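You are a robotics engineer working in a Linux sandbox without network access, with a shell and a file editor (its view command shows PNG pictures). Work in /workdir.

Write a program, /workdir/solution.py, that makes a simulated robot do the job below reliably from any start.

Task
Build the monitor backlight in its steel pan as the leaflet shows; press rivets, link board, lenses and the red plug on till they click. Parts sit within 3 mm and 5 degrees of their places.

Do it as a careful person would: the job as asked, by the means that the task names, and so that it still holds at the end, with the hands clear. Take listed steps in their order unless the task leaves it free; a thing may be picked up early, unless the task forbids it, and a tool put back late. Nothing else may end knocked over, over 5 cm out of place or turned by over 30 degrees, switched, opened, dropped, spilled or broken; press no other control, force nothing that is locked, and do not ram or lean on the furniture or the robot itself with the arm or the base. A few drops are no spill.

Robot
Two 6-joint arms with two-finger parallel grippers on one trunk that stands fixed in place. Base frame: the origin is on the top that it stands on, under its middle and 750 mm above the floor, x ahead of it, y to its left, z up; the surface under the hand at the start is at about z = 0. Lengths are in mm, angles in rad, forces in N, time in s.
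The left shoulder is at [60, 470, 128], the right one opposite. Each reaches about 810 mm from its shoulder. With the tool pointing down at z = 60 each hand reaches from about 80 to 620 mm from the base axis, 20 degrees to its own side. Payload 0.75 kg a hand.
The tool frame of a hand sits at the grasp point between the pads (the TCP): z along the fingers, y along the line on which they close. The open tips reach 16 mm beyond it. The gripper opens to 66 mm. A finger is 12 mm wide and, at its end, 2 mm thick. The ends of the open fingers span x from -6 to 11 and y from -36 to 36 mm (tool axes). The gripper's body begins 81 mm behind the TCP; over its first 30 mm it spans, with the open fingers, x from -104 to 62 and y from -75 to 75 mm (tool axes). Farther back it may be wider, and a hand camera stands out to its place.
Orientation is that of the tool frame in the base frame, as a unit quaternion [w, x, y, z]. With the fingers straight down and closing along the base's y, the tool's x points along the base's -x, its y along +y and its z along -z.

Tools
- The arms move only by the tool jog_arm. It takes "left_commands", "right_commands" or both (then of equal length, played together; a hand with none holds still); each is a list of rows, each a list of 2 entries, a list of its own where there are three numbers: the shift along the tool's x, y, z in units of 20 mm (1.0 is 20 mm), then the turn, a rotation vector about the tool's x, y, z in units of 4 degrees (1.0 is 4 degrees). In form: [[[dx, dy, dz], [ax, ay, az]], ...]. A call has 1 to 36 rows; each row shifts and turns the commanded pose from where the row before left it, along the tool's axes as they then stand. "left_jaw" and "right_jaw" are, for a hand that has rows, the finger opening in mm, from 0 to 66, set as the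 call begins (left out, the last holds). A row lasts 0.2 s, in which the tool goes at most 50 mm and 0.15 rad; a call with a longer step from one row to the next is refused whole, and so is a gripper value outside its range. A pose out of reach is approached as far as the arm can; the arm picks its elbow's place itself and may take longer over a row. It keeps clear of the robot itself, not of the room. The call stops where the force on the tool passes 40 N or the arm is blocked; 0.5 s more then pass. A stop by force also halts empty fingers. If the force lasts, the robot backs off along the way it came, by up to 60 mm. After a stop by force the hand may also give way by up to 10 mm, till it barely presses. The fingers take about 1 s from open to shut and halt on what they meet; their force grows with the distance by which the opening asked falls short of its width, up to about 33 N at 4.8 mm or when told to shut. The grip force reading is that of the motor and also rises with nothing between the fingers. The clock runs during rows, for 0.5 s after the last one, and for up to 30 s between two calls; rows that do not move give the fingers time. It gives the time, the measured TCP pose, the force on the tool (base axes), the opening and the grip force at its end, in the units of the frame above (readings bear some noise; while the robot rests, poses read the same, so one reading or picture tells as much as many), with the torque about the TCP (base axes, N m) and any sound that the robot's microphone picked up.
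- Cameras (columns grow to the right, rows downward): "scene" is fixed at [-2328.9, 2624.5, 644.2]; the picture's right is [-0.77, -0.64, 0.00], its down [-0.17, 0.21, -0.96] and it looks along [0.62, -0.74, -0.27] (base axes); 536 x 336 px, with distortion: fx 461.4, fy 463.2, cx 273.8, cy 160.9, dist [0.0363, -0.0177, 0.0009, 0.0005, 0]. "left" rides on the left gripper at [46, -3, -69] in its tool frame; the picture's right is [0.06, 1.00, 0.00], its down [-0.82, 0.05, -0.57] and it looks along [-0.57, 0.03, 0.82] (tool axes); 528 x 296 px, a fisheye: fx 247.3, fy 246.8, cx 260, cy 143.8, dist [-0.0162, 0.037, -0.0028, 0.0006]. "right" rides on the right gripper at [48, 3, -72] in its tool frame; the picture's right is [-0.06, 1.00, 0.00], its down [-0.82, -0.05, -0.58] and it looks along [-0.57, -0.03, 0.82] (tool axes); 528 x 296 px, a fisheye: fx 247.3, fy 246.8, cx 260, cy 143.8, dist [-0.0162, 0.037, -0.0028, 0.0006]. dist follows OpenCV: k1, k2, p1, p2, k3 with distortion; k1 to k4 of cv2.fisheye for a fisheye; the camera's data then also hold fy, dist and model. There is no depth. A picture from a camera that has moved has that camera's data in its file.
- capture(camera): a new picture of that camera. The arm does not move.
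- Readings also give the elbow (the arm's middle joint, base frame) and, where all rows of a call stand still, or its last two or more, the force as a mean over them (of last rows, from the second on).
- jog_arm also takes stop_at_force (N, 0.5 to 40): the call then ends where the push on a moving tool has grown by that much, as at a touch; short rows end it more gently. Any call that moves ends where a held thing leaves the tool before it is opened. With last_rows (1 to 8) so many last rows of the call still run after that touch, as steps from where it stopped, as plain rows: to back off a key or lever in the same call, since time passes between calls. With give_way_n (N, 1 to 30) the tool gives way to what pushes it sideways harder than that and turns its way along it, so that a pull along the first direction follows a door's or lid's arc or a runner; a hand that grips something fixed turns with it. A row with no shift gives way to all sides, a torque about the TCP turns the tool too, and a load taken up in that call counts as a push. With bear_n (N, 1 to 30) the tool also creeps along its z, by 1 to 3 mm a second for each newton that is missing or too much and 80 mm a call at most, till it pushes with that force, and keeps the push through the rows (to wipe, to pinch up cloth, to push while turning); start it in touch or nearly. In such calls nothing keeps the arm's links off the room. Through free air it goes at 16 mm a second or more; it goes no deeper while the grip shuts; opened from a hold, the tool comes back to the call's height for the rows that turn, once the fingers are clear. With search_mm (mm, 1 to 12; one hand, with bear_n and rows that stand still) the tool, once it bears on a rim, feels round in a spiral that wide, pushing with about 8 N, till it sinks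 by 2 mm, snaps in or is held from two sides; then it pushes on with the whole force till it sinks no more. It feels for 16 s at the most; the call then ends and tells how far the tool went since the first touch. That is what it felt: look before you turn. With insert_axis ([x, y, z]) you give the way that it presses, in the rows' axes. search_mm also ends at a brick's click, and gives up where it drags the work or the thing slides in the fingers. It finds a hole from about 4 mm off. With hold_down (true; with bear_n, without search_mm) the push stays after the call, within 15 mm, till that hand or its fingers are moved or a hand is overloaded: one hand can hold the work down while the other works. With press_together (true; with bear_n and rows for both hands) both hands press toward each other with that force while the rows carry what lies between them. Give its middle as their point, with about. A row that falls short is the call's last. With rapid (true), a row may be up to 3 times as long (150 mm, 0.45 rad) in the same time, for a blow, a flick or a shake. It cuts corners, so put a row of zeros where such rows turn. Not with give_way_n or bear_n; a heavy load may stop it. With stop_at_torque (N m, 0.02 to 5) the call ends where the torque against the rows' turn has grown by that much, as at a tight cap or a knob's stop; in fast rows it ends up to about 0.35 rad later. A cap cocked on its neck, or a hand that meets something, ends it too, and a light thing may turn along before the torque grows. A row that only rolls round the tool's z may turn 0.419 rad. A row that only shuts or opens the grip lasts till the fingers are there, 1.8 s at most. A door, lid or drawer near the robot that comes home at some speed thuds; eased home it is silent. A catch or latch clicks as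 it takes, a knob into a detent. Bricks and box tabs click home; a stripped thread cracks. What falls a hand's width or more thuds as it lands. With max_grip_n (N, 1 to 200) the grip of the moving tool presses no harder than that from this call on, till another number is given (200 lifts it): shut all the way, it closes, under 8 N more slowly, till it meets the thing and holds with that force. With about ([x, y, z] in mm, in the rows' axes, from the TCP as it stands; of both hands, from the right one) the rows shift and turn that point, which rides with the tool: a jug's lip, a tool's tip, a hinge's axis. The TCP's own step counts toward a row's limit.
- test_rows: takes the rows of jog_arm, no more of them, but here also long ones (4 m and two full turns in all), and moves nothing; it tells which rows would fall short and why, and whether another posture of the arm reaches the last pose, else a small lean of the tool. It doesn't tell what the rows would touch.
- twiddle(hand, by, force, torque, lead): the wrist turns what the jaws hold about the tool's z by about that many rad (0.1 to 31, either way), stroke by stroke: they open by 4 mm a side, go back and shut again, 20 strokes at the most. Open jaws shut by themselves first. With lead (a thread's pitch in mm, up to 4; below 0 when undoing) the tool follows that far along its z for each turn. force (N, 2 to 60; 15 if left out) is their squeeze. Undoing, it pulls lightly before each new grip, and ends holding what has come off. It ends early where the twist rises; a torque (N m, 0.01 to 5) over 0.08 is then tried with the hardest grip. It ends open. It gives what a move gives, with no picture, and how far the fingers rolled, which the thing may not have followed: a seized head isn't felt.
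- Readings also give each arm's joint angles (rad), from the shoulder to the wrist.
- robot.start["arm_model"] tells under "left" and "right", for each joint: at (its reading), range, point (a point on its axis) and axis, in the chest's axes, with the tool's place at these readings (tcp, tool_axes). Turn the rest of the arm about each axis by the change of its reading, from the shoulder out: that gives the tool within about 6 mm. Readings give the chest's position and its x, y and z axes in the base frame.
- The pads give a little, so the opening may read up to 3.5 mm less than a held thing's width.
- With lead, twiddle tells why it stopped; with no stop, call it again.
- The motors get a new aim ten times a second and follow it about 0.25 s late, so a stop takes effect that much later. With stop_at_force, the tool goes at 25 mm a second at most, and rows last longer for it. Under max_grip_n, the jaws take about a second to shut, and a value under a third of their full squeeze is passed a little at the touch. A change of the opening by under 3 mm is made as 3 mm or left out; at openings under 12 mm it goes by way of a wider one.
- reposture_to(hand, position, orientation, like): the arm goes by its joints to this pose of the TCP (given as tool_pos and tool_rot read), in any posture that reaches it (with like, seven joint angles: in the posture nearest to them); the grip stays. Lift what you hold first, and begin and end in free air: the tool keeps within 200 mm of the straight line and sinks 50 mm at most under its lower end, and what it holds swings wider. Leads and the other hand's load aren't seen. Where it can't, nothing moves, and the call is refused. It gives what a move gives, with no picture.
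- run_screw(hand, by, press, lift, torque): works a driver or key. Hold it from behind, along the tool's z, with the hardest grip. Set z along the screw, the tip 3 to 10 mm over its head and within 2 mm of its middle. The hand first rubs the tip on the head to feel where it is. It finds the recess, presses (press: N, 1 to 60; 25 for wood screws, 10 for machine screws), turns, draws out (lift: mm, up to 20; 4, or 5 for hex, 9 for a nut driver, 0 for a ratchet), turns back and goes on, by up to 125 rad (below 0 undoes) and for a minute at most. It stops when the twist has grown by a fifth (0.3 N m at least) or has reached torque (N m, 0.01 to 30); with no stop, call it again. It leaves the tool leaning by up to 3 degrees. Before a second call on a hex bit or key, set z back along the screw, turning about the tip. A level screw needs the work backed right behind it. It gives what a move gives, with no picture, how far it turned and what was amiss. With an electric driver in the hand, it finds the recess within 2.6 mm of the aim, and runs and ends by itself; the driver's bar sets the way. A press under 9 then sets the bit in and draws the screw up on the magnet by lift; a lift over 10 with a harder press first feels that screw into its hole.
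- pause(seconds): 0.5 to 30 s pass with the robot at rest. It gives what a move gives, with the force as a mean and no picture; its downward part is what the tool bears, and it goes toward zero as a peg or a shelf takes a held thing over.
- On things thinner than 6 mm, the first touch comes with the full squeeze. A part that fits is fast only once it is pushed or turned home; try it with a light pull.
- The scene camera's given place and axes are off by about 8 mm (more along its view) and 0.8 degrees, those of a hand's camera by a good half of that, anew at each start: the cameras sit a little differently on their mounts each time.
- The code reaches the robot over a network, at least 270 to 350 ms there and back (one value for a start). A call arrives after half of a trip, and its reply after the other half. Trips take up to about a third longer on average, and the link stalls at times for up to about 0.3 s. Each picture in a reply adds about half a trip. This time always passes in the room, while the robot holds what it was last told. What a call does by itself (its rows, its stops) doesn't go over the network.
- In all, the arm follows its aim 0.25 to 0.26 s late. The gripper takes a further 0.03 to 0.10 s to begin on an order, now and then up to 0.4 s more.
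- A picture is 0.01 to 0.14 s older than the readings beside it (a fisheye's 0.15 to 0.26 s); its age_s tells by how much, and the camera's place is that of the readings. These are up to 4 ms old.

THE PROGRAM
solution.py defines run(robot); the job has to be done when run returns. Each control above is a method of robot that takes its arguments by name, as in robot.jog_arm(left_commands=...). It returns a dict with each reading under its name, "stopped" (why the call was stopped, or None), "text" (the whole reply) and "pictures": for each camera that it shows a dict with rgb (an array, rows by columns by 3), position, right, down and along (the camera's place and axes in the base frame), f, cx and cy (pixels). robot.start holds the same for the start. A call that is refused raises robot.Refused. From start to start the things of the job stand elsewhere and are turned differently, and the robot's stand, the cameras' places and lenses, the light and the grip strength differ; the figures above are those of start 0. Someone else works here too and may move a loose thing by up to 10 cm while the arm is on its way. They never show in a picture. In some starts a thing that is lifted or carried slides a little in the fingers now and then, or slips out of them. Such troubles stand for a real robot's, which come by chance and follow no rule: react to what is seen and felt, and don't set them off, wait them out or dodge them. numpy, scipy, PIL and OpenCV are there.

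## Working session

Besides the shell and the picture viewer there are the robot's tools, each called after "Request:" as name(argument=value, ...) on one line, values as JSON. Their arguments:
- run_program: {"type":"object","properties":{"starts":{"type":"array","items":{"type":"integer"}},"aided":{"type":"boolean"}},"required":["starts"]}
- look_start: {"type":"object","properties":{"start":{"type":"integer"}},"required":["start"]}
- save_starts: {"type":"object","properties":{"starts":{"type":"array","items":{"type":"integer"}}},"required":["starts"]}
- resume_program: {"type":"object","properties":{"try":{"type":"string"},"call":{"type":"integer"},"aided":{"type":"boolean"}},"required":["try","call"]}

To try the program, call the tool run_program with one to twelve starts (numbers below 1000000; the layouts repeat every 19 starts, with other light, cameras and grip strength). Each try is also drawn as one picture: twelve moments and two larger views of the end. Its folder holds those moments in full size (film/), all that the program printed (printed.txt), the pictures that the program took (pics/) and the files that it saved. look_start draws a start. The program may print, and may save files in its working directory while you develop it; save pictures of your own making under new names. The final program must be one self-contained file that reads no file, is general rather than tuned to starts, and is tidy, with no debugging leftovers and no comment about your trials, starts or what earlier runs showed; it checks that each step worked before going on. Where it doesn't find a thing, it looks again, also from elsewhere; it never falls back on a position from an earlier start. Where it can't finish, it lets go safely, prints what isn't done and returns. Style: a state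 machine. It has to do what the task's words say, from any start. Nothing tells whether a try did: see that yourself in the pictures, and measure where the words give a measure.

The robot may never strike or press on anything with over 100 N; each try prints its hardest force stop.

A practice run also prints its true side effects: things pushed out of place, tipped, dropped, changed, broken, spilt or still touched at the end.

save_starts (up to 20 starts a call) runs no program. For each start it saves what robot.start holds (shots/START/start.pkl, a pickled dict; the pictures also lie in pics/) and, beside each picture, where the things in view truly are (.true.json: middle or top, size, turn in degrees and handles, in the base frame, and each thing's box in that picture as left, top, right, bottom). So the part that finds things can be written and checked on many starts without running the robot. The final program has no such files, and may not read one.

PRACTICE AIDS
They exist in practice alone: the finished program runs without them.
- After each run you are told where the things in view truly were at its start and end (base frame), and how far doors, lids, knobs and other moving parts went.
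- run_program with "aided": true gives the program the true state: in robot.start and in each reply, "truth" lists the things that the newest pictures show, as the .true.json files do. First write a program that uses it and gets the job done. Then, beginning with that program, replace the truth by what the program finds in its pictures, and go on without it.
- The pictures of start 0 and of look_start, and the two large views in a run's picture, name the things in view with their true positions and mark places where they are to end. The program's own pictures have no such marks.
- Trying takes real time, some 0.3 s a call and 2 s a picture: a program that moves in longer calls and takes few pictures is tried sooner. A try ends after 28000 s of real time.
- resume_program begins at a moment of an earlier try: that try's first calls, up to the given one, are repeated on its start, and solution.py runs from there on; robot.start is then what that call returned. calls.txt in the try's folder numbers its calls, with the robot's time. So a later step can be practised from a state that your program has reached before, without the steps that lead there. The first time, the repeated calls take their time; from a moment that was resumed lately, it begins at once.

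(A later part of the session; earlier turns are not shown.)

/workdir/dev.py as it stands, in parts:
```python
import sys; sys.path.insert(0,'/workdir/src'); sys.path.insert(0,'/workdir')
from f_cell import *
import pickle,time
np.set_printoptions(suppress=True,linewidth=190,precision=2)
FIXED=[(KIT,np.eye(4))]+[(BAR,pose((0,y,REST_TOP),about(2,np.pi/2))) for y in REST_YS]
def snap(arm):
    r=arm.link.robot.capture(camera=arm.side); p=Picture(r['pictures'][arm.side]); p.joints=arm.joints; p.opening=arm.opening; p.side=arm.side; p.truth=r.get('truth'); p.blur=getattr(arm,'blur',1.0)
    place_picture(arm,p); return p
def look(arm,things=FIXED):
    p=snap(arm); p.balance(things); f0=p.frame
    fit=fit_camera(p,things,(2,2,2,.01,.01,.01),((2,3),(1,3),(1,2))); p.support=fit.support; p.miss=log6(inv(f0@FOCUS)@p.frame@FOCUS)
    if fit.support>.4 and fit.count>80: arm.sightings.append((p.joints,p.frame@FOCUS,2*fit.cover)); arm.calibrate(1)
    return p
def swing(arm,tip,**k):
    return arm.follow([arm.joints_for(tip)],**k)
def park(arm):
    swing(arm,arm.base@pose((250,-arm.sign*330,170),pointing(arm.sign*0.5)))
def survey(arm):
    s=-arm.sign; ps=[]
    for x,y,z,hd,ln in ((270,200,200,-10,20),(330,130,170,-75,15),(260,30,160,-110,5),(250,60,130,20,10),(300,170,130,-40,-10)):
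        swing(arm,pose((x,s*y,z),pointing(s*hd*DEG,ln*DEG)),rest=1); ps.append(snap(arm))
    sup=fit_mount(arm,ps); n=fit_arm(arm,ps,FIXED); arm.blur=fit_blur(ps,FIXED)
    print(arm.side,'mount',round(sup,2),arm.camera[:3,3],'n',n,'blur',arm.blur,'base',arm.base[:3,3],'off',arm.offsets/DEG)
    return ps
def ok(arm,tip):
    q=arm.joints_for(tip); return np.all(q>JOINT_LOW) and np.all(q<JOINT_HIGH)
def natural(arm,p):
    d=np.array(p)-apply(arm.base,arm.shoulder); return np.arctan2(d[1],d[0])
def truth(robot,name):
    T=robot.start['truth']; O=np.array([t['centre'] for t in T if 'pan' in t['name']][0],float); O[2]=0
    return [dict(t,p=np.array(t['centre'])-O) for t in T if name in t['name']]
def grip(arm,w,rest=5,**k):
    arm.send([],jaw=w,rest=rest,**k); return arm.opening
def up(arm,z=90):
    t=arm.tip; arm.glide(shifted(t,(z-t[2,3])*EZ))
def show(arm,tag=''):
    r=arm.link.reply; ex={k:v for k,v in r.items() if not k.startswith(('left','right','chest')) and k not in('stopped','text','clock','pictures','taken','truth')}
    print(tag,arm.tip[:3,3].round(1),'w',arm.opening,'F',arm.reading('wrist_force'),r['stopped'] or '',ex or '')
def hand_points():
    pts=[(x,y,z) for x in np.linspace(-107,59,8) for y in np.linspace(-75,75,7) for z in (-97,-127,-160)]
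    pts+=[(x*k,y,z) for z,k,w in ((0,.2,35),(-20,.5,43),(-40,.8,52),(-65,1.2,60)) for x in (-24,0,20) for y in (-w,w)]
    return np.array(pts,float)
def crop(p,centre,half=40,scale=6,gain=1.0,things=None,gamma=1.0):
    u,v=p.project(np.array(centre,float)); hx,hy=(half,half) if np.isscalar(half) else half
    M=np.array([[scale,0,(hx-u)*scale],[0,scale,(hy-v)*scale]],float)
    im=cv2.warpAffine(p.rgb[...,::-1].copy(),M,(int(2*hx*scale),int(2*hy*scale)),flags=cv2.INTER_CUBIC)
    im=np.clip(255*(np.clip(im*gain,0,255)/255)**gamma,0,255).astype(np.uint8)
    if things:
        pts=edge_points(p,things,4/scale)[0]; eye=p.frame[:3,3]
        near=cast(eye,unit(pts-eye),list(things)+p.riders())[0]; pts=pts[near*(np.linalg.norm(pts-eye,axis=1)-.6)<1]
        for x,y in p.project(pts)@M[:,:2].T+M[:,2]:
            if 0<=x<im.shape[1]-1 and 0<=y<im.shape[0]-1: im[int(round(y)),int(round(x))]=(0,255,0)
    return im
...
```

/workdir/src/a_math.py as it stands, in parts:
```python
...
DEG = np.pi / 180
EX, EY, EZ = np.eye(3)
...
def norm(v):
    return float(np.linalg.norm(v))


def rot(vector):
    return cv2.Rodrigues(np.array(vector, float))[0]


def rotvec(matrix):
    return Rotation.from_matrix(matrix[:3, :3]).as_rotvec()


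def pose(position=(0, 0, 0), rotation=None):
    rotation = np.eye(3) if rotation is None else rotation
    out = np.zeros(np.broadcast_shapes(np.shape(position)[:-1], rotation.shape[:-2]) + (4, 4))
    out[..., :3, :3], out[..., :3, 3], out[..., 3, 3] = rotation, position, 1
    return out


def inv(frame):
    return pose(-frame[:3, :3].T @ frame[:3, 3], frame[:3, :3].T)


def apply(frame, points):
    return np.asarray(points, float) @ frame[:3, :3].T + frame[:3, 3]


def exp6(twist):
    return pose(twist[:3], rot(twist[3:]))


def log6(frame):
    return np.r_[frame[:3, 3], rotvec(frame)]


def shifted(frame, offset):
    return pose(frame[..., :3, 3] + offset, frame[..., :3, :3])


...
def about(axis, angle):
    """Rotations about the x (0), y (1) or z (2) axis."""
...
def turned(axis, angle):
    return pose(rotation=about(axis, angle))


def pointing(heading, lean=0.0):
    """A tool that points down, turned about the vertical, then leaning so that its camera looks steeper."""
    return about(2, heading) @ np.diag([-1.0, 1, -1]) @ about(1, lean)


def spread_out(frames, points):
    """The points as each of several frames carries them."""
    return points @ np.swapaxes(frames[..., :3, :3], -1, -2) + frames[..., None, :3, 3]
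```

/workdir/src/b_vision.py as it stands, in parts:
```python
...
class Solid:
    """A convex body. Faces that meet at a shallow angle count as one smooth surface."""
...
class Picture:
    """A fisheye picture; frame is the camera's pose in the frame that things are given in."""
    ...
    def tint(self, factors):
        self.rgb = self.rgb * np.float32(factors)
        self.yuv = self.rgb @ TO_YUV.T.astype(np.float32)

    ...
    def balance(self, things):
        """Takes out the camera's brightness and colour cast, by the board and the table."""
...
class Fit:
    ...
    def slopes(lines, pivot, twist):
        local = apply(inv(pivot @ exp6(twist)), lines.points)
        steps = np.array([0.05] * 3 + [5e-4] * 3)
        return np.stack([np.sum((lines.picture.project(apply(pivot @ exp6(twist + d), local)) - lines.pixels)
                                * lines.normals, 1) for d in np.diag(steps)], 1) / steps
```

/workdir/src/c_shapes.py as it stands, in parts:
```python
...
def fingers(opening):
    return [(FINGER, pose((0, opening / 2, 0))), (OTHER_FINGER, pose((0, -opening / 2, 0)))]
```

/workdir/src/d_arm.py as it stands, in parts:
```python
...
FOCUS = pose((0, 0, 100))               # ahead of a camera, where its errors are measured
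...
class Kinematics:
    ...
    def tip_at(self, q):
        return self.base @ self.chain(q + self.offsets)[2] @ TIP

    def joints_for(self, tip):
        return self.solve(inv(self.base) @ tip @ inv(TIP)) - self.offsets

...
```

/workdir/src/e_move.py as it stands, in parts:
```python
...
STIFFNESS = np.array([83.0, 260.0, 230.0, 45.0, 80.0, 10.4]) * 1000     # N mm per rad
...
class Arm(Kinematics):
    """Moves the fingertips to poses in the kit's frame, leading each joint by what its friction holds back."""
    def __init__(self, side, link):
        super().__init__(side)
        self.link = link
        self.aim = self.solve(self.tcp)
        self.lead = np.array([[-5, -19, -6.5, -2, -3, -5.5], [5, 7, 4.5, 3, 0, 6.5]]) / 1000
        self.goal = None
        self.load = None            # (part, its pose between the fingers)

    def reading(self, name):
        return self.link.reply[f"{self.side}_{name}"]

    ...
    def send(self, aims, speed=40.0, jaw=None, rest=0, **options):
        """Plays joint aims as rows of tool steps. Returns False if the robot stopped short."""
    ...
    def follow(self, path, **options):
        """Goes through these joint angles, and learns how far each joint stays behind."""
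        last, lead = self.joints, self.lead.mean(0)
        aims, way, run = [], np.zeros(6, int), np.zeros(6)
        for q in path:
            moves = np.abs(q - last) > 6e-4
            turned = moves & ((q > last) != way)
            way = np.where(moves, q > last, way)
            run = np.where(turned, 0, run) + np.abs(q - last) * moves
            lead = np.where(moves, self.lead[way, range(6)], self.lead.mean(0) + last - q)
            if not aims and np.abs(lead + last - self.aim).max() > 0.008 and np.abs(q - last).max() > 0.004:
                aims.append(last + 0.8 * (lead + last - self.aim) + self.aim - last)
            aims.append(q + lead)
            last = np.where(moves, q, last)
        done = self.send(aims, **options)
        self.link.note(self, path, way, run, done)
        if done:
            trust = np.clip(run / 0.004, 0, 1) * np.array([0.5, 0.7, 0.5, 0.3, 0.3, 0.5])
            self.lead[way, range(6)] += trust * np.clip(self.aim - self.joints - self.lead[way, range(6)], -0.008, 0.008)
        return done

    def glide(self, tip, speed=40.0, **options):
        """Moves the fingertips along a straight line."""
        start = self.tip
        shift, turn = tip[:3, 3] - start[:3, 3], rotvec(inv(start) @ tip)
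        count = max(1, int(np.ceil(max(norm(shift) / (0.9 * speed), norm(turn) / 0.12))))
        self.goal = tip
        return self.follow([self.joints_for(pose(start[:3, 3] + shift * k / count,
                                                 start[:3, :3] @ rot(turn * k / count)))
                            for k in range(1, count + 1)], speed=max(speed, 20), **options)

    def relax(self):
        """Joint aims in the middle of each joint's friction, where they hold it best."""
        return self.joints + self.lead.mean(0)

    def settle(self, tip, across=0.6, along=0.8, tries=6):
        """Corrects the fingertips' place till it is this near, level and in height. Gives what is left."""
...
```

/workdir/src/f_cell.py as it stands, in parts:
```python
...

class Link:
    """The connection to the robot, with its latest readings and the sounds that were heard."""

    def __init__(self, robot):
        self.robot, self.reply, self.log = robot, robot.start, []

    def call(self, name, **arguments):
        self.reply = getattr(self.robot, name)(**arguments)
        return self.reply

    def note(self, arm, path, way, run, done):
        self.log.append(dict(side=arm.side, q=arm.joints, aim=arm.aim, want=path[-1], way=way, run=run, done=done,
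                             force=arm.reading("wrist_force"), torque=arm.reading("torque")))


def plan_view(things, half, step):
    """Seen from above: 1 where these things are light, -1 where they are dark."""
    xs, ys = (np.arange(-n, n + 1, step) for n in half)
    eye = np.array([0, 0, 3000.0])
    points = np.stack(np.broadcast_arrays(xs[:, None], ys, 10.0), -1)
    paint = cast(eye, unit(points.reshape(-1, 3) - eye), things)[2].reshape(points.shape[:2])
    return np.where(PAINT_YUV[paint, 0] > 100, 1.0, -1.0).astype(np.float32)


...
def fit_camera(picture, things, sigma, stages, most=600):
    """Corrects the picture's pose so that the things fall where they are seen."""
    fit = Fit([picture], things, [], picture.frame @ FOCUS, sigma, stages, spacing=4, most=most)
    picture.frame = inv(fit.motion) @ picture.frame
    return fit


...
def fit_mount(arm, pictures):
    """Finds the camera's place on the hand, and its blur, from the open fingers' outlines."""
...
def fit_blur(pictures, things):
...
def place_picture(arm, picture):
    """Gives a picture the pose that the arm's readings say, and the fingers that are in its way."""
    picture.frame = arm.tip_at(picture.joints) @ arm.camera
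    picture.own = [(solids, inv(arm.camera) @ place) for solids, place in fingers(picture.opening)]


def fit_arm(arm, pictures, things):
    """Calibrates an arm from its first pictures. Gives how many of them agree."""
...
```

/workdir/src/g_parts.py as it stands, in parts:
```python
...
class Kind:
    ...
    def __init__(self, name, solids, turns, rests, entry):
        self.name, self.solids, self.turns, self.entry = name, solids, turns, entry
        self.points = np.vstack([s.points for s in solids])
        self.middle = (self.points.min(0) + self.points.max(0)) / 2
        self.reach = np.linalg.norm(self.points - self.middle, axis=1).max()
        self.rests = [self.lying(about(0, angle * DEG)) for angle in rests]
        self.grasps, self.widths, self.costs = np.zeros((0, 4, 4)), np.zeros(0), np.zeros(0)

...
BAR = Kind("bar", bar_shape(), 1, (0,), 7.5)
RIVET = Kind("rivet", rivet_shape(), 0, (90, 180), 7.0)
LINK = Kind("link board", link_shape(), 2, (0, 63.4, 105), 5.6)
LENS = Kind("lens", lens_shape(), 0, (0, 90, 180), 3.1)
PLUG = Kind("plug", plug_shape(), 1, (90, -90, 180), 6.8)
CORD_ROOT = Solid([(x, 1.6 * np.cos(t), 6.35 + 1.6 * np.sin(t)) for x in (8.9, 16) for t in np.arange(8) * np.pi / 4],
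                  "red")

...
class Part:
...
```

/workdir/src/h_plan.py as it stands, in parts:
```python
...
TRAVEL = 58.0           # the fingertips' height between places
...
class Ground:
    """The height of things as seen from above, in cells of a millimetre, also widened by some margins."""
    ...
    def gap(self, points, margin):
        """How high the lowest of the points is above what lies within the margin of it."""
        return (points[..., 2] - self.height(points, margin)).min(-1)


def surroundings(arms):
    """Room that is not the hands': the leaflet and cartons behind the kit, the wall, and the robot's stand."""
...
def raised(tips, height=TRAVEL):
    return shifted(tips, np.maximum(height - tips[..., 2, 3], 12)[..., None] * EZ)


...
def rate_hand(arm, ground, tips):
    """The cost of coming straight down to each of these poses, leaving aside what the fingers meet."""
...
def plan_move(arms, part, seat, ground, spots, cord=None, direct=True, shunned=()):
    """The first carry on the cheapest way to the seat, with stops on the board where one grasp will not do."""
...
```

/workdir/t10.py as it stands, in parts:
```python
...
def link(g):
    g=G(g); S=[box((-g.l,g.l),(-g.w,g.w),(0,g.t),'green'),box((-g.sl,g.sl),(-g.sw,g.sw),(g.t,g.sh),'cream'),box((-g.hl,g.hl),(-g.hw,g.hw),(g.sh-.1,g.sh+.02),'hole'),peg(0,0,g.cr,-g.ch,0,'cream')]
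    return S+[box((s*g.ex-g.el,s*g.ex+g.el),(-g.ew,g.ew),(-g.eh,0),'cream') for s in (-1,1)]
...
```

```bash
cd /workdir; python3 - <<'E'
s=open('src/g_parts.py').read()
s=s.replace('''CORD_ROOT = Solid([(x, 1.6 * np.cos(t), 6.35 + 1.6 * np.sin(t)) for x in (8.9, 16) for t in np.arange(8) * np.pi / 4],
                  "red")''','''CORD_ROOT = Solid([(x, 2.2 * np.cos(t), 6.35 + 2.2 * np.sin(t)) for x in (8.9, 16) for t in np.arange(8) * np.pi / 4],
                  "red")''')
s=s.replace('''        self.points = np.vstack([s.points for s in solids])
''','''        self.points = np.vstack([np.linspace(a, b, 2 + int(norm(b - a) / 3))
                                 for s in solids for a, b in s.points[s.edges[s.sharp, :2]]] + [s.points for s in solids])
        self.points = self.points[np.unique(self.points.round(1), axis=0, return_index=True)[1]]
''')
open('src/g_parts.py','w').write(s)
s=open('src/f_cell.py').read()
a=s.index('class Link');b=s.index('def plan_view')
s=s[:a]+'''class Link:
    """The connection to the robot, with its latest readings and the number of clicks that were heard."""

    def __init__(self, robot):
        self.robot, self.reply, self.clicks = robot, robot.start, 0

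    def call(self, name, **arguments):
        self.reply = getattr(self.robot, name)(**arguments)
        return self.reply


'''+s[b:]
open('src/f_cell.py','w').write(s)
s=open('src/e_move.py').read()
s=s.replace("        self.link.note(self, path, way, run, done)\n","")
open('src/e_move.py','w').write(s)
E
cat > src/i_find.py <<'E'
from h_plan import *
# ---------------------------------------------------------------- finding parts in pictures


def dropped(kind, place, ground):
    """The pose lowered onto the ground, and tipped over the board's edge if it lies across that."""
    middle = apply(place, kind.middle)
    beyond = np.abs(middle[:2]) - (BOARD_X, BOARD_Y)
    axis = int(np.argmax(beyond))
    tips = np.arange(0, 46, 3) * DEG if abs(beyond[axis]) < kind.reach else np.zeros(1)
    outward = np.sign(middle[axis]) * (1, -1)[axis]
    places = pose(middle, about(1 - axis, outward * tips)) @ pose(-middle) @ place
    gaps = ground.gap(spread_out(places, kind.points), 0)
    best = np.argmax(gaps - 1.5 * tips)
    return shifted(places[best], -gaps[best] * EZ)


def guesses_for(kind, middle, ground, heading=None):
    """The ways in which a part may lie with its middle about here."""
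    guesses = []
    for rest in kind.rests:
        if not kind.turns and abs(rest[2, 2]) > 0.9:
            turns = [0]
        elif heading is not None:
            turns = [heading, heading + np.pi][:1 + (abs(rest[2, 2]) < 0.9)]
        else:
            turns = np.arange(12) * np.pi / 6
        guesses += [dropped(kind, pose((*middle[:2], 0), about(2, turn)) @ rest, ground) for turn in turns]
    return guesses


def refine(kind, place, pictures, others, sigma=(1.5, 1.5, 0.7, 0.05, 0.05, 0.1), stages=((1, 3), (1, 2)), most=300):
    """The pose near this one that fits the pictures best, and that fit."""
    fit = Fit(pictures, [(kind.solids, place)], others, pose(apply(place, kind.middle)), sigma, stages, 2.5, most)
    return fit.motion @ place, fit


def locate(kind, guesses, pictures, others):
    """Tries all guesses roughly and the best ones closely. Gives (pose, fit) pairs, the best first."""
    rough = [refine(kind, g, pictures, others, (3, 3, 1, 0.1, 0.1, 0.25), ((2, 5), (1, 3)), 120) for g in guesses]
    rough.sort(key=lambda entry: -entry[1].support)
    fine = [refine(kind, place, pictures, others) for place, _ in rough[:5]]
    return sorted(fine, key=lambda entry: -entry[1].support)
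E
cat > src/j_work.py <<'E'
from i_find import *
# ---------------------------------------------------------------- the two arms at the kit

SURVEY = ((270, 200, 200, -10, 20), (330, 130, 170, -75, 15), (260, 30, 160, -110, 5),
          (250, 60, 130, 20, 10), (300, 170, 130, -40, -10))


class Cell:
    """Both arms, what is known of the parts, and the ways to look and move among them."""

    def __init__(self, robot):
        self.link = Link(robot)
        self.arms = [Arm("left", self.link), Arm("right", self.link)]
        self.parts = [Part(BAR, pose((0, y, REST_TOP), about(2, np.pi / 2))) for y in REST_YS]
        self.floor = None

    def things(self, without=None):
        return [(KIT, np.eye(4))] + [part.thing for part in self.parts if part is not without]

    def landmarks(self):
        return [(KIT, np.eye(4))] + [part.thing for part in self.parts if part.kind is BAR and not self.holder(part)]

    def holder(self, part):
        return next((arm for arm in self.arms if arm.load and arm.load[0] is part), None)

    def ground(self, without=None):
        return Ground(self.things(without)[1:], self.floor)

    def snap(self, arm):
        picture = Picture(self.link.robot.capture(camera=arm.side)["pictures"][arm.side])
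        picture.joints, picture.opening, picture.blur = arm.joints, arm.opening, arm.blur
        place_picture(arm, picture)
        return picture

    def look(self, arm):
        """A picture, with its colours balanced and its pose checked against the kit."""
        picture = self.snap(arm)
        fingers_only = list(picture.own)
        if arm.load:
            picture.own.append((arm.load[0].kind.solids, inv(arm.camera) @ arm.load[1]))
        factors = picture.balance(self.things())
        if factors is None:
            picture.tint(arm.colours)
        else:
            arm.colours = factors
        fit = fit_camera(picture, self.landmarks(), (1.5, 1.5, 1.5, 0.008, 0.008, 0.008), ((2, 3), (1, 3), (1, 2)))
        if fit.support > 0.35 and fit.count > 80:
            arm.sightings.append((picture.joints, picture.frame @ FOCUS, 2 * fit.cover))
            arm.calibrate()
        place_picture(arm, picture)
        if fit.count > 80:
            fit_camera(picture, self.landmarks(), (0.3, 0.3, 0.3, 0.002, 0.002, 0.002), ((1, 2),))
        picture.own, picture.support = fingers_only, fit.support
        return picture

    def calibrate(self, arm):
        side, pictures = -arm.sign, []
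        for x, y, z, heading, lean in SURVEY:
            arm.follow([arm.joints_for(pose((x, side * y, z), pointing(side * heading * DEG, lean * DEG)))], rest=1)
            pictures.append(self.snap(arm))
        fit_mount(arm, pictures)
        agreeing = fit_arm(arm, pictures, self.landmarks())
        arm.blur = fit_blur(pictures, self.landmarks())
        return agreeing

    def park(self, arm):
        spot = arm.base @ pose((270, -arm.sign * 340, 130), pointing(arm.sign * 0.55))
        if norm(arm.tip[:3, 3] - spot[:3, 3]) > 40:
            if self.floor is None:
                arm.follow([arm.joints_for(spot)])
            else:
                self.travel(arm, spot)

    def make_room(self, arm, tip):
        """Parks the other arm if it is anywhere near."""
        other = next(a for a in self.arms if a is not arm)
        self.park(other)

    def travel(self, arm, tip, **options):
        """Rises, swings over whatever lies between, and comes down to the pose."""
        part = arm.load[0] if arm.load else None
        ground, start = self.ground(part), arm.tip
        points = np.r_[BODY_POINTS, FINGER_POINTS[::3] + FINGER_WAYS[::3] * arm.opening]
        if part:
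            points = np.r_[points, apply(arm.load[1], part.kind.points[::4])]
        ends = [t if t[2, 3] > TRAVEL - 14 else raised(t) for t in (start, tip)]
        first, last = (arm.joints_for(t) for t in ends)
        count = 1 + int(max(np.abs(last - first).max() / 0.12, norm(tip[:3, 3] - start[:3, 3]) / 30))
        tips = np.array([arm.tip_at(q) for q in np.linspace(first, last, count + 1)])
        level = np.linspace(ends[0][2, 3], ends[1][2, 3], count + 1)
        tips = shifted(tips, np.maximum(level - tips[:, 2, 3], 0)[:, None] * EZ)
        lifts = np.clip(14 - ground.gap(spread_out(tips, points), 8), 0, 90) * (count > 1)
        lifts = (lifts[:, None] - 12 * np.abs(np.subtract.outer(*[np.arange(count + 1)] * 2))).max(0)
        tips = list(shifted(tips, lifts[:, None] * EZ))
        arm.goal = tip
        return arm.follow(list(arm.joints_for(np.array(line(start, tips[0]) + tips[1:] + line(tips[-1], tip)))), **options)

    def viewpoints(self, arm, point, ground, lean, heading):
        """A pose near the given lean and heading from which the camera sees the point well, and its cost."""
        shoulder = apply(arm.base, arm.shoulder)
        natural = np.arctan2(*(point - shoulder)[1::-1])
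        turns, leans = np.meshgrid(np.arange(-150, 151, 15) * DEG, np.arange(-35, 41, 5) * DEG)
        rotations = pointing(natural + turns.ravel(), leans.ravel())
        tips = pose(point - rotations @ (8, 0, 42), rotations)
        tips = shifted(tips, np.maximum(TRAVEL - 10 - tips[:, 2, 3], 0)[:, None] * EZ)
        costs = (0.4 * rate_hand(arm, ground, tips) + 3 * (leans.ravel() - lean) ** 2 + 0.5 * (turns.ravel() - heading) ** 2)
        return tips[costs.argmin()], costs.min()

    def close_views(self, point, prefer=None):
        """Two pictures of a place from different sides."""
        ground = self.ground()
        plans = [[self.viewpoints(arm, point, ground, lean * DEG, heading * DEG) for lean, heading in ((-22, 35), (12, -20))]
                 for arm in self.arms]
        costs = [sum(cost for _, cost in plan) - 0.6 * (arm is prefer) for arm, plan in zip(self.arms, plans)]
        arm, pictures = self.arms[np.argmin(costs)], []
        for tip, cost in plans[np.argmin(costs)]:
            if np.isfinite(cost):
                self.make_room(arm, tip)
                self.travel(arm, tip, jaw=66, rest=1)
                pictures.append(self.look(arm))
        return pictures

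    def see_load(self, arm, picture):
        """Finds where the held part sits between the fingers. Gives how well that fits."""
        part, hold = arm.load
        tip = picture.frame @ inv(arm.camera)
        place, others = tip @ hold, self.things(part)
        pivot = pose(tip[:3, 3] - 1.5 * tip[:3, 2], tip[:3, :3])
        turn = 0.02 if part.kind is BAR else 0.06
        fit = Fit([picture], [(part.kind.solids, place)], others, pivot,
                  (0.7, 0.4, 0.4, 0.01, turn, 0.02), ((2, 3), (1, 3), (1, 2)), 2.0)
        arm.load = part, inv(tip) @ fit.motion @ place
        part.place = fit.motion @ place
        return fit


def line(start, end, step=30.0):
    """Poses on the straight way from one pose to another, without the first."""
    shift, turn = end[:3, 3] - start[:3, 3], rotvec(inv(start) @ end)
    count = int(np.ceil(max(norm(shift) / step, norm(turn) / 0.12) - 1e-6))
    return [pose(start[:3, 3] + shift * k / count, start[:3, :3] @ rot(turn * k / count)) for k in range(1, count + 1)]
E
python3 - <<'E'
s=open('/workdir/src/e_move.py').read()
s=s.replace('''        self.goal = None
''','''        self.blur, self.colours = 1.0, np.ones(3)       # of its camera
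''')
s=s.replace("        self.goal = tip\n","")
a=s.index('    def glide(');b=s.index('    def relax')
s=s[:a]+'''    def glide(self, tip, speed=40.0, **options):
        """Moves the fingertips along a straight line."""
        path = line(self.tip, tip, 0.9 * speed) or [tip]
        return self.follow(list(self.joints_for(np.array(path))), speed=max(speed, 20), **options)

    def jaws(self, opening, rest=4):
        self.send([], jaw=opening, rest=rest)

    def bearing(self, tip, force):
        """The joint aims that hold the fingertips at a pose while they push with a force."""
        q = self.joints_for(tip)
        return q + self.lead.mean(0) + self.slopes(q, tip[:3, 3])[:3].T @ force / STIFFNESS

'''+s[b:]
j=open('/workdir/src/j_work.py').read()
k=j.index('\n\ndef line(')
open('/workdir/src/a_math.py','a').write(j[k:])
open('/workdir/src/j_work.py','w').write(j[:k].replace("        arm.goal = tip\n",""))
open('/workdir/src/e_move.py','w').write(s)
d=open('/workdir/dev.py').read()
a=d.index('def crop(')
open('/workdir/dev.py','w').write('''import sys; sys.path.insert(0,'/workdir/src'); sys.path.insert(0,'/workdir')
import glob,os,importlib
globals().update({k:v for k,v in vars(importlib.import_module(os.path.basename(sorted(glob.glob('/workdir/src/[a-z]_*.py'))[-1])[:-3])).items() if not k.startswith('__')})
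import pickle,time,io
np.set_printoptions(suppress=True,linewidth=190,precision=2)
KINDS={k.name:k for k in (BAR,RIVET,LINK,LENS,PLUG)}
class Spy:
    """counts calls, reports sounds and stops"""
    def __init__(s,robot,n=0): s._r=robot; s.n=n; s.start=robot.start; s.Refused=robot.Refused; s.truth=robot.start.get('truth'); s.clock=0
    def __getattr__(s,name):
        def f(**k):
            r=getattr(s._r,name)(**k); s.n+=1
            if name!='capture': s.clock=r.get('clock')
            if r.get('truth'): s.truth=r['truth']
            ex={k:v for k,v in r.items() if not k.startswith(('left','right','chest')) and k not in('stopped','text','clock','pictures','taken','truth') and v}
            if ex or r['stopped']: print(f'   [call {s.n}]',r['stopped'] or '',ex or '')
            return r
        return f
class Dumper(pickle.Pickler):
    def persistent_id(s,o):
        if isinstance(o,Spy): return 'robot'
        if isinstance(o,Kind): return o.name
        if o is FINGER: return 'F1'
        if o is OTHER_FINGER: return 'F2'
        for k in KINDS.values():
            if o is k.solids: return 'S'+k.name
    def reducer_override(s,o):
        if type(o) is Picture:
            d=dict(vars(o)); d.pop('yuv'); d['rgb']=d['rgb'].astype(np.float16); return _pic,(),d,None,None,_setpic
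        if type(o) is Ground:
            import zlib; return _ground,(zlib.compress(o.heights.tobytes(),1),)
        return NotImplemented
def _pic(): return Picture.__new__(Picture)
def _setpic(p,d): p.__dict__.update(d); p.rgb=p.rgb.astype(np.float32); p.tint(1)
def _ground(b):
    import zlib; g=Ground(); g.heights=np.frombuffer(zlib.decompress(b),np.float32).reshape(g.SIZE).copy(); return g
def save(o,f): 
    with open(f,'wb') as h: Dumper(h).dump(o)
def load(f,robot=None):
    class L(pickle.Unpickler):
        def persistent_load(s,i): return robot if i=='robot' else FINGER if i=='F1' else OTHER_FINGER if i=='F2' else KINDS[i] if i in KINDS else KINDS[i[1:]].solids
    return L(open(f,'rb')).load()
def mark(cell,o=None):
    n=cell.link.robot.n; save(cell if o is None else o,f'at{n}.pkl'); print(f'== call {n} t={cell.link.robot.clock}')
def layout(s):
    import lay
    T=lay.things(s%19); O=np.array([t['centre'] for t in T if 'pan' in t['name']][0],float); O[2]=0
    return [(k,np.array(t['centre'])-O,t) for t in T for k,n in ((RIVET,'rivet'),(LINK,'link'),(LENS,'lens'),(PLUG,'plug')) if n in t['name']]
def show(arm,tag='',ref=None):
    t=arm.tip; print(tag,(t[:3,3]-(0 if ref is None else ref[:3,3])).round(2),'w',arm.opening,'F',arm.reading('wrist_force'))
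'''+d[a:])
E
cat > solution.py <<'E'
import sys,os; sys.path.insert(0,'/workdir')
from dev import *
S=int(os.getcwd().split('start')[-1].split('_')[0])
def run(robot):
    robot=Spy(robot); c=Cell(robot); L,R=c.arms; out={}
    c.park(L); print(c.calibrate(R)); c.park(R); print(c.calibrate(L))
    c.floor=Ground([(KIT,np.eye(4))]+surroundings(c.arms)); mark(c)
    for i,(k,p,t) in enumerate(sorted(layout(S),key=lambda e:-e[1][1])):
        ps=c.close_views(p); t0=time.time(); res=locate(k,guesses_for(k,p,c.floor),ps,c.things()); T=res[0][0]
        print(k.name,p,t['tilt'],'->',apply(T,k.middle),round(np.degrees(np.arccos(T[2,2]))),[f'{f.support:.2f}@{np.degrees(np.arccos(x[2,2])):.0f}' for x,f in res],[round(q.support,2) for q in ps],round(time.time()-t0,1))
        c.parts.append(Part(k,T)); out[i]=(k,p,t,ps,T)
    mark(c); save(out,'out.pkl')
E
python3 -c "
from dev import *
print(len(layout(0)), len(BAR.points),len(LENS.points))"
```

```text
10 564 140
```

Request:
run_program(starts=[0], aided=true)

```text
start 0: the program ran to its end; ended at 128 s after 63 calls; force stops 0; side effects: none; picture: runs/013_start0/film.png
truly, at the start (base frame, mm): white light bar middle [378.0, 180.0, 19.0], turned 0.0 degrees; white light bar middle [378.0, 245.0, 19.0], turned 0.0 degrees; round lens middle [474.0, 29.0, 12.0], turned 139.0 degrees; round lens middle [411.0, -237.0, 12.0], turned 120.0 degrees; round lens middle [395.0, -331.0, 9.0], turned 1.0 degrees; black push rivet middle [428.0, -146.0, 13.0], turned -64.0 degrees; round lens middle [518.0, -159.0, 12.0], turned 158.0 degrees; round lens middle [481.0, -331.0, 9.0], turned 111.0 degrees; round lens middle [544.0, -315.0, 9.0], turned 24.0 degrees; black push rivet middle [358.0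, -255.0, 17.0], turned -90.0 degrees; green link board middle [296.0, -285.0, 15.0], turned 90.0 degrees; red power plug middle [430.0, 135.0, 13.0], turned -62.0 degrees; red power lead middle [438.0, 109.0, 29.0]; steel backlight pan middle [378.0, -5.0, 17.0], turned -90.0 degrees; black kit board middle [378.0, -5.0, 8.0], turned -90.0 degrees; leaflet middle [646.0, -5.0, 133.0], turned -90.0 degrees
truly, at the end (base frame, mm): round lens middle [474.0, 29.0, 12.0], turned 139.0 degrees; round lens middle [411.0, -237.0, 12.0], turned 120.0 degrees; round lens middle [395.0, -331.0, 9.0], turned 1.0 degrees; black push rivet middle [428.0, -146.0, 13.0], turned -64.0 degrees; round lens middle [518.0, -159.0, 12.0], turned 158.0 degrees; round lens middle [481.0, -331.0, 9.0], turned 111.0 degrees; round lens middle [544.0, -315.0, 9.0], turned 24.0 degrees; black push rivet middle [358.0, -255.0, 17.0], turned -90.0 degrees; green link board middle [296.0, -285.0, 15.0], turned 90.0 degrees; red power plug middle [430.0, 135.0, 13.0], turned -62.0 degrees; yellow cloth middle [404.0, 422.0, 22.0], its own corners [[294.0, 391.0, 1.0], [417.0, 385.0, 1.0], [448.0, 503.0, 1.0], [375.0, 368.0, 22.0]], 18% lying open; feet carton middle [688.0, -435.0, 25.0], turned -83.0 degrees; capacitor pack middle [478.0, -255.0, -203.0], turned -93.0 degrees; ribbons carton middle [668.0, -555.0, 25.0], turned -88.0 degrees; red power lead middle [438.0, 109.0, 29.0]; black parts tray middle [393.0, -255.0, -215.0], turned -90.0 degrees
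truly, parts that move: spares box lid flap turns from 90 (shut) to 0 (open) degrees: 0 at the start, 0 to 0 on the way, 0 at the end
5
5
== call 22 t=43.3
plug [ 52. 140.  13.] 90 -> [ 52.36 139.66  13.22] 90 ['0.82@90', '0.82@90', '0.68@87', '0.44@90', '0.44@90'] [0.92, 0.93] 0.8
lens [96. 34. 12.] 0 -> [96.19 33.82 11.69] 6 ['0.97@6', '0.66@176', '0.56@103', '0.54@102', '0.41@100'] [0.95, 0.93] 0.3
rivet [  50. -141.   13.] 91 -> [  49.64 -140.55   13.3 ] 91 ['0.69@91', '0.66@91', '0.35@100', '0.34@176', '0.32@90'] [0.86, 0.86] 0.3
lens [ 140. -154.   12.] 0 -> [ 139.86 -154.21   12.99] 3 ['0.92@3', '0.64@76', '0.60@177', '0.56@62', '0.50@58'] [0.82, 0.97] 0.3
lens [  33. -232.   12.] 0 -> [  33.11 -231.73   11.77] 4 ['0.92@4', '0.68@63', '0.55@164', '0.32@92', '0.29@100'] [0.85, 0.84] 0.3
rivet [ -20. -250.   17.] 0 -> [ -19.97 -249.78   23.54] 179 ['0.62@179', '0.44@91', '0.41@93', '0.33@93', '0.33@86'] [0.79, 0.81] 0.3
link board [ -82. -280.   15.] 0 -> [ -81.98 -279.98   15.08] 0 ['0.97@0', '0.95@0', '0.55@47', '0.38@111', '0.32@57'] [0.83, 0.83] 1.0
lens [ 166. -310.    9.] 39 -> [ 165.74 -309.89    9.09] 35 ['0.75@35', '0.58@91', '0.53@80', '0.51@144', '0.41@74'] [0.68, 0.96] 0.3
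lens [  17. -326.    9.] 38 -> [  17.05 -325.58    8.86] 37 ['0.66@37', '0.59@73', '0.50@140', '0.42@89', '0.36@85'] [0.79, 0.77] 0.3
lens [ 103. -326.    9.] 36 -> [ 103.2  -326.01    8.63] 35 ['0.73@35', '0.62@61', '0.55@63', '0.53@143', '0.40@80'] [0.71, 0.84] 0.3
== call 63 t=127.6
```

```bash
cd /workdir; cat > exp.py <<'E'
from dev import *
SPOTS=[(x,y) for x in (-120,) for y in range(-250,131,50)]+[(x,y) for x in (-60,0,60,110) for y in (-165,-210,-280)]
def pick(c,m,pics=()):
    arm,part=m.arm,m.part; c.make_room(arm,m.pick)
    c.travel(arm,shifted(m.pick,24*EZ),jaw=m.opening+6,rest=1); p=c.look(arm)
    place,fit=refine(part.kind,part.place,[p],c.things(part),(1.5,1.5,.2,.01,.01,.05))
    print(' pre',round(fit.support,2),fit.twist[:3],fit.twist[3:]/DEG); part.place=place; tip=fit.motion@m.pick
    arm.glide(tip,jaw=m.opening,speed=15); print(' at',arm.settle(tip,.8,.5))
    arm.jaws(0); off=log6(inv(arm.tip)@tip); arm.load=part,exp6(off*[1,0,1,0,1,0])@inv(m.grasp); print(' grip',arm.opening,m.width,off[:3])
    return p
def nearest_seat(kind,target,now):
    if kind.turns: return target
    r=target[:3,:3].T@now[:3,:3]; return target@turned(2,np.arctan2(r[1,0]-r[0,1],r[0,0]+r[1,1]))
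def hover(c,m,h):
    arm=m.arm; c.travel(arm,shifted(m.target@inv(arm.load[1]),(h+4)*EZ),rest=1); p=c.look(arm); f=c.see_load(arm,p)
    print(' load',round(f.support,2),f.count,f.twist[:3],f.twist[3:]/DEG,'w',arm.opening,'kit',round(p.support,2))
    tip=m.target@inv(arm.load[1]); arm.glide(shifted(tip,h*EZ)); print(' hover',arm.settle(shifted(tip,h*EZ),.4,.8)); return tip,p
def where(arm,m,tag):
    T=arm.tip@arm.load[1]; print(' ',tag,T[:3,3]-m.target[:3,3],rotvec(T@inv(m.target))/DEG,'F',arm.reading('wrist_force'),'w',arm.opening)
def release(c,m):
    arm=m.arm; arm.send([arm.relax()]); arm.jaws(m.width+9,3); m.part.place=m.target; arm.load=None
    arm.glide(shifted(arm.tip,30*EZ),jaw=m.width+9); p=c.look(arm)
    T,f=refine(m.part.kind,m.target,[p],c.things(m.part),(.7,.7,1.5,.02,.02,.02)); print(' after',round(f.support,2),f.twist[:3],f.twist[3:]/DEG); return p
def plan(c,part,seat,**k):
    t0=time.time(); m=plan_move(c.arms,part,seat,c.ground(part),SPOTS,**k); ln=lambda t:round(np.arctan2(t[2,0],-t[2,2])/DEG)
    print(part.kind.name,m.arm.side,m.final,round(m.cost,2),'lean',ln(m.pick),ln(m.target@m.grasp),'open',m.opening,'to',m.target[:3,3],m.arm.joints_for(m.pick),m.arm.joints_for(m.target@m.grasp),round(time.time()-t0,1)); return m
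E
cat > solution.py <<'E'
import sys,os; sys.path.insert(0,'/workdir')
from exp import *
def run(robot):
    robot=Spy(robot,63); c=load('/workdir/runs/013_start0/at63.pkl',robot); c.link.reply=robot.start; L,R=c.arms; out=[]
    r=[p for p in c.parts if p.kind is RIVET][1]; r.place=pose((-20,-250,15.7))
    for bar,x in zip(c.parts[:2],(34,-34)):
        m=plan(c,bar,pose((x,0,RIB_TOP))); a=m.arm; out.append(pick(c,m)); tip,p=hover(c,m,9); out.append(p)
        a.glide(shifted(tip,4*EZ),speed=5); where(a,m,'half'); out.append(c.look(a))
        a.glide(shifted(tip,-2*EZ),speed=5); where(a,m,'down'); out.append(c.look(a))
        out.append(release(c,m)); mark(c)
    save(out,'out.pkl')
E
```

```text
(no output)
```

Request:
resume_program(try="013_start0", call=63, aided=true)

```text
start 0: the program ran to its end; ended at 198 s after 50 calls; force stops 0; side effects: none; picture: runs/014_start0/film.png
truly, at the start (base frame, mm): white light bar middle [378.0, 180.0, 19.0], turned 0.0 degrees; white light bar middle [378.0, 245.0, 19.0], turned 0.0 degrees; round lens middle [474.0, 29.0, 12.0], turned 139.0 degrees; round lens middle [411.0, -237.0, 12.0], turned 120.0 degrees; round lens middle [395.0, -331.0, 9.0], turned 1.0 degrees; black push rivet middle [428.0, -146.0, 13.0], turned -64.0 degrees; round lens middle [518.0, -159.0, 12.0], turned 158.0 degrees; round lens middle [481.0, -331.0, 9.0], turned 111.0 degrees; round lens middle [544.0, -315.0, 9.0], turned 24.0 degrees; black push rivet middle [358.0, -255.0, 17.0], turned -90.0 degrees; green link board middle [296.0, -285.0, 15.0], turned 90.0 degrees; red power plug middle [430.0, 135.0, 13.0], turned -62.0 degrees; red power lead middle [438.0, 109.0, 29.0]; steel backlight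 pan middle [378.0, -5.0, 17.0], turned -90.0 degrees; black kit board middle [378.0, -5.0, 8.0], turned -90.0 degrees; leaflet middle [646.0, -5.0, 133.0], turned -90.0 degrees
truly, at the end (base frame, mm): white light bar middle [412.0, -4.0, 19.0], turned -90.0 degrees; white light bar middle [344.0, -4.0, 19.0], turned -90.0 degrees; round lens middle [474.0, 29.0, 12.0], turned 139.0 degrees; round lens middle [411.0, -237.0, 12.0], turned 120.0 degrees; round lens middle [395.0, -331.0, 9.0], turned 1.0 degrees; black push rivet middle [428.0, -146.0, 13.0], turned -64.0 degrees; round lens middle [518.0, -159.0, 12.0], turned 158.0 degrees; round lens middle [481.0, -331.0, 9.0], turned 111.0 degrees; round lens middle [544.0, -315.0, 9.0], turned 24.0 degrees; black push rivet middle [358.0, -255.0, 17.0], turned -90.0 degrees; green link board middle [296.0, -285.0, 15.0], turned 90.0 degrees; red power plug middle [430.0, 135.0, 13.0], turned -62.0 degrees; steel backlight pan middle [378.0, -5.0, 17.0], turned -90.0 degrees; black kit board middle [378.0, -5.0, 8.0], turned -90.0 degrees; red power lead middle [438.0, 109.0, 29.0]; spares box lid middle [361.0, 45.0, -218.0], turned to -0.0 degrees (shut 90.0, open 0.0)
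truly, parts that move: spares box lid flap turns from 90 (shut) to 0 (open) degrees: 0 at the start, 0 to 0 on the way, 0 at the end; spares box lid turns from 90 (shut) to 0 (open) degrees: -0 at the start, -0 to -0 on the way, -0 at the end; spares box back wall turns from 90 (shut) to 0 (open) degrees: -0 at the start, -0 to -0 on the way, -0 at the end
bar left True 0.39 lean -10 -10 open 31.4 to [34.   0.  13.8] [ 0.83  0.3   1.87 -0.18  0.85  0.98] [ 0.88  0.81  0.99  0.11  1.21 -0.68] 0.0
 pre 0.76 [-0.05 -0.09  0.06] [-0.16 -0.17 -0.03]
 at [ 0.63  0.28 -0.08]
 grip 16.6 18.4 [-0.85 -0.53 -0.84]
 load 0.76 303 [-0.15  0.03  0.48] [ 0.03 -0.14  0.54] w 16.6 kit 0.85
 hover [ 0.68 -0.87  2.36]
  half [0.96 0.15 1.73] [ 0.34 -0.05  0.09] F [6.1, -7.0, 0.5] w 16.6
  down [ 0.47 -0.23  1.03] [-0.15 -0.25 -0.22] F [6.5, -6.8, 1.4] w 16.6
 after 0.81 [-0.25  0.07  0.38] [-0.61  0.11  0.2 ]
== call 86 t=159.8
bar left True 0.18 lean 0 0 open 31.4 to [-34.    0.   13.8] [ 0.64  0.25  1.94 -0.01  0.95  0.68] [ 1.02  0.76  1.06 -0.01  1.31 -0.51] 0.0
 pre 0.78 [-0.08  0.01  0.1 ] [-0.05 -0.28 -0.  ]
 at [-0.34 -0.48  1.95]
 grip 17.0 18.4 [-1.12  0.62  2.17]
 load 0.66 300 [ 0.02 -0.05  0.38] [-0.36  0.01  0.54] w 16.6 kit 0.88
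 hover [ 0.54  0.08 -0.12]
  half [-0.56  0.45  4.92] [ 0.19 -0.02 -0.03] F [-0.1, -2.4, 1.6] w 16.6
  down [-0.54  0.14  0.79] [ 0.12 -0.12 -0.01] F [-0.7, 0.8, 7.3] w 16.6
 after 0.76 [-0.16  0.01  0.03] [-0.66 -0.59  0.31]
== call 113 t=197.6
```

```bash
cd /workdir; cat >> dev.py <<'E'
LOG=[]
_send=Arm.send
def _logged(s,aims,**k):
    q0,a0=s.joints,s.aim; r=_send(s,aims,**k)
    LOG.append(dict(side=s.side,q0=q0,a0=a0,aims=np.array(aims),aim=s.aim,q=s.joints,k=k,done=r,F=s.reading('wrist_force'),M=s.reading('torque'),load=s.load[0].kind.name if s.load else None,by=[f.name for f in __import__('traceback').extract_stack(limit=4)[:-1]],lead=s.lead.copy())); return r
Arm.send=_logged
E
cat >> exp.py <<'E'
def press(arm,m,forces):
    for F in forces:
        arm.send([arm.bearing(arm.tip,-F*EZ)],speed=10); where(arm,m,f'F={F}')
E
cat > solution.py <<'E'
import sys,os; sys.path.insert(0,'/workdir')
from exp import *
def run(robot):
    robot=Spy(robot,113); c=load('/workdir/runs/014_start0/at113.pkl',robot); c.link.reply=robot.start; L,R=c.arms; out=[]
    for r,x in zip([p for p in c.parts if p.kind is RIVET][::-1],(34,-34)):
        while True:
            m=plan(c,r,pose((x,BOSS_Y,16.8))); a=m.arm; out.append(pick(c,m))
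            if m.final: break
            tip,p=hover(c,m,3); a.glide(tip,speed=5); where(a,m,'put'); out.append(release(c,m))
            ps=c.close_views(r.middle,a); r.place=locate(r.kind,guesses_for(r.kind,r.middle,c.floor),ps,c.things(r))[0][0]
        tip,p=hover(c,m,9); out.append(p)
        a.glide(shifted(tip,2*EZ),speed=5); where(a,m,'half'); out.append(c.look(a)); mark(c,(c,m))
        press(a,m,(3,6,10,14,18,22,26)); out.append(c.look(a))
        out.append(release(c,m)); mark(c)
    save(out,'out.pkl'); save(LOG,'log.pkl')
E
tail -3 runs/014_start0/calls.txt | cut -c1-150
```

```text
111 196.4 s jog_arm
112 197.6 s jog_arm
113 197.9 s capture
```

Request:
resume_program(try="014_start0", call=113, aided=true)

```text
start 0: the program ran to its end; ended at 324 s after 80 calls; force stops 0; side effects: none; picture: runs/015_start0/film.png
truly, at the start (base frame, mm): white light bar middle [378.0, 180.0, 19.0], turned 0.0 degrees; white light bar middle [378.0, 245.0, 19.0], turned 0.0 degrees; round lens middle [474.0, 29.0, 12.0], turned 139.0 degrees; round lens middle [411.0, -237.0, 12.0], turned 120.0 degrees; round lens middle [395.0, -331.0, 9.0], turned 1.0 degrees; black push rivet middle [428.0, -146.0, 13.0], turned -64.0 degrees; round lens middle [518.0, -159.0, 12.0], turned 158.0 degrees; round lens middle [481.0, -331.0, 9.0], turned 111.0 degrees; round lens middle [544.0, -315.0, 9.0], turned 24.0 degrees; black push rivet middle [358.0, -255.0, 17.0], turned -90.0 degrees; green link board middle [296.0, -285.0, 15.0], turned 90.0 degrees; red power plug middle [430.0, 135.0, 13.0], turned -62.0 degrees; red power lead middle [438.0, 109.0, 29.0]; steel backlight pan middle [378.0, -5.0, 17.0], turned -90.0 degrees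; black kit board middle [378.0, -5.0, 8.0], turned -90.0 degrees; leaflet middle [646.0, -5.0, 133.0], turned -90.0 degrees
truly, at the end (base frame, mm): white light bar middle [412.0, -5.0, 19.0], turned -90.0 degrees; white light bar middle [344.0, -4.0, 19.0], turned -90.0 degrees; round lens middle [474.0, 29.0, 12.0], turned 139.0 degrees; round lens middle [411.0, -237.0, 12.0], turned 120.0 degrees; round lens middle [395.0, -331.0, 9.0], turned 1.0 degrees; black push rivet middle [345.0, -92.0, 19.0], turned 132.0 degrees; round lens middle [518.0, -159.0, 12.0], turned 158.0 degrees; round lens middle [481.0, -331.0, 9.0], turned 111.0 degrees; black push rivet middle [413.0, -92.0, 19.0], turned -74.0 degrees; green link board middle [296.0, -285.0, 15.0], turned 90.0 degrees; red power plug middle [430.0, 135.0, 13.0], turned -57.0 degrees; steel backlight pan middle [378.0, -4.0, 17.0], turned -90.0 degrees; black kit board middle [378.0, -5.0, 8.0], turned -90.0 degrees; yellow cloth middle [404.0, 422.0, 22.0], its own corners [[294.0, 391.0, 1.0], [417.0, 385.0, 1.0], [448.0, 503.0, 1.0], [375.0, 368.0, 22.0]], 18% lying open; red power lead middle [438.0, 109.0, 29.0]; leaflet middle [646.0, -5.0, 133.0], turned -90.0 degrees
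truly, parts that move: spares box lid turns from 90 (shut) to 0 (open) degrees: -0 at the start, -0 to -0 on the way, -0 at the end; spares box lid flap turns from 90 (shut) to 0 (open) degrees: 0 at the start, 0 to 0 on the way, 0 at the end; spares box back wall turns from 90 (shut) to 0 (open) degrees: -0 at the start, -0 to -0 on the way, -0 at the end
 1.96 0.04 0.96 0.01] [ 0.8   0.67  1.21  0.04  1.26 -0.05] 0.1
 pre 0.87 [-0.12 -0.05 -0.08] [ 0.38 -0.39 -1.23]
 at [-0.04 -0.27 -0.17]
 grip 10.6 11.6 [-0.02  0.2  -0.55]
 load 0.94 82 [-0.19  0.12 -0.48] [ 0.27 -4.81  0.25] w 10.6 kit 0.82
 hover [ 1.07  0.36 -0.39]
  half [0.96 1.13 6.65] [ 0.03 -0.2  -0.43] F [2.2, 2.9, 1.5] w 10.6
== call 132 t=223.7
  F=3 [0.53 0.45 5.15] [-0.17 -0.02 -0.27] F [-4.5, -3.0, 0.2] w 10.6
  F=6 [0.63 0.45 4.85] [-0.17 -0.02 -0.27] F [-2.0, -2.7, 3.4] w 10.6
  F=10 [0.95 1.07 4.25] [-0.12 -0.13 -0.26] F [-0.9, -0.3, 7.2] w 10.6
   [call 136]  {'heard': 'snap'}
  F=14 [0.78 0.6  1.97] [-0.37  0.14 -0.26] F [-2.6, -1.3, 10.6] w 10.6
  F=18 [0.9  0.58 1.89] [-0.47  0.09 -0.26] F [-2.0, -1.3, 18.2] w 10.6
  F=22 [0.87 0.66 1.89] [-0.52  0.19 -0.27] F [-5.1, -4.4, 20.9] w 10.6
  F=26 [0.87 0.66 1.79] [-0.52  0.19 -0.27] F [1.7, 1.6, 25.7] w 10.6
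 after 0.92 [0.38 0.33 1.3 ] [ 0.42 -0.04 -0.18]
== call 144 t=235.8
rivet right False 8.81 lean 39 40 open 17.6 to [   0.87 -165.5    12.78] [ 0.85  0.34  2.01 -1.06  0.37 -1.72] [0.47 0.68 1.41 0.62 1.5  0.74] 0.3
 pre 0.73 [-0.02 -0.45 -0.09] [ 0.13 -0.11 -0.02]
 at [ 0.19 -0.44  0.09]
 grip 10.6 11.6 [ 0.36  0.06 -0.3 ]
 load 0.71 103 [-0.48  0.01  0.81] [ 0.01 -1.54 -0.1 ] w 10.6 kit 0.77
 hover [ 0.17  0.33 -0.65]
  put [ 0.46 -0.1  -0.38] [-0.08 -0.01 -0.13] F [-6.1, -2.8, 3.8] w 10.6
 after 0.8 [-0.18  0.34 -0.67] [-0.23 -0.49 -0.5 ]
rivet right True 1.65 lean 41 -50 open 24.6 to [-34.  -88.   16.8] [ 1.08  0.48  1.8  -0.79  1.09 -1.12] [ 1.18  0.91  1.02 -0.62  1.81  2.2 ] 0.0
 pre 0.89 [ 0.36 -0.21 -0.18] [-0.13 -0.08  0.11]
 at [ 0.45 -0.48  0.16]
 grip 10.2 11.6 [-0.16  0.63  0.32]
 load 0.59 81 [-0.75 -0.19  0.07] [ 0.06 -2.2  -0.03] w 10.2 kit 0.65
 hover [ 0.59 -0.17 -0.91]
  half [2.04 0.23 5.01] [ 0.05 -0.28 -0.35] F [1.9, 8.1, 5.1] w 10.2
== call 181 t=311.2
  F=3 [1.55 0.15 4.74] [ 0.31 -0.15 -0.4 ] F [-1.4, -6.0, 0.6] w 10.2
  F=6 [0.87 0.12 4.4 ] [ 0.31  0.08 -0.49] F [-1.9, -4.9, 3.1] w 10.2
  F=10 [ 0.84 -0.45  3.83] [ 0.34  0.41 -0.84] F [-1.2, -5.5, 9.0] w 10.2
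  F=14 [ 0.78 -0.76  2.51] [ 0.51  0.96 -0.96] F [-0.8, -6.1, 10.8] w 10.2
   [call 186]  {'heard': 'snap'}
  F=18 [ 0.72 -0.44  1.36] [ 0.62  1.19 -0.96] F [-0.1, -3.9, 17.0] w 10.2
  F=22 [ 0.74 -0.38  1.26] [ 0.96  1.41 -1.13] F [-0.6, -4.0, 22.3] w 10.2
  F=26 [ 0.67 -0.13  0.9 ] [ 1.48  1.89 -1.47] F [-0.8, -2.7, 25.5] w 10.2
 after 0.92 [ 0.51 -1.1   0.55] [-0.76 -0.51  0.13]
== call 193 t=323.8
```

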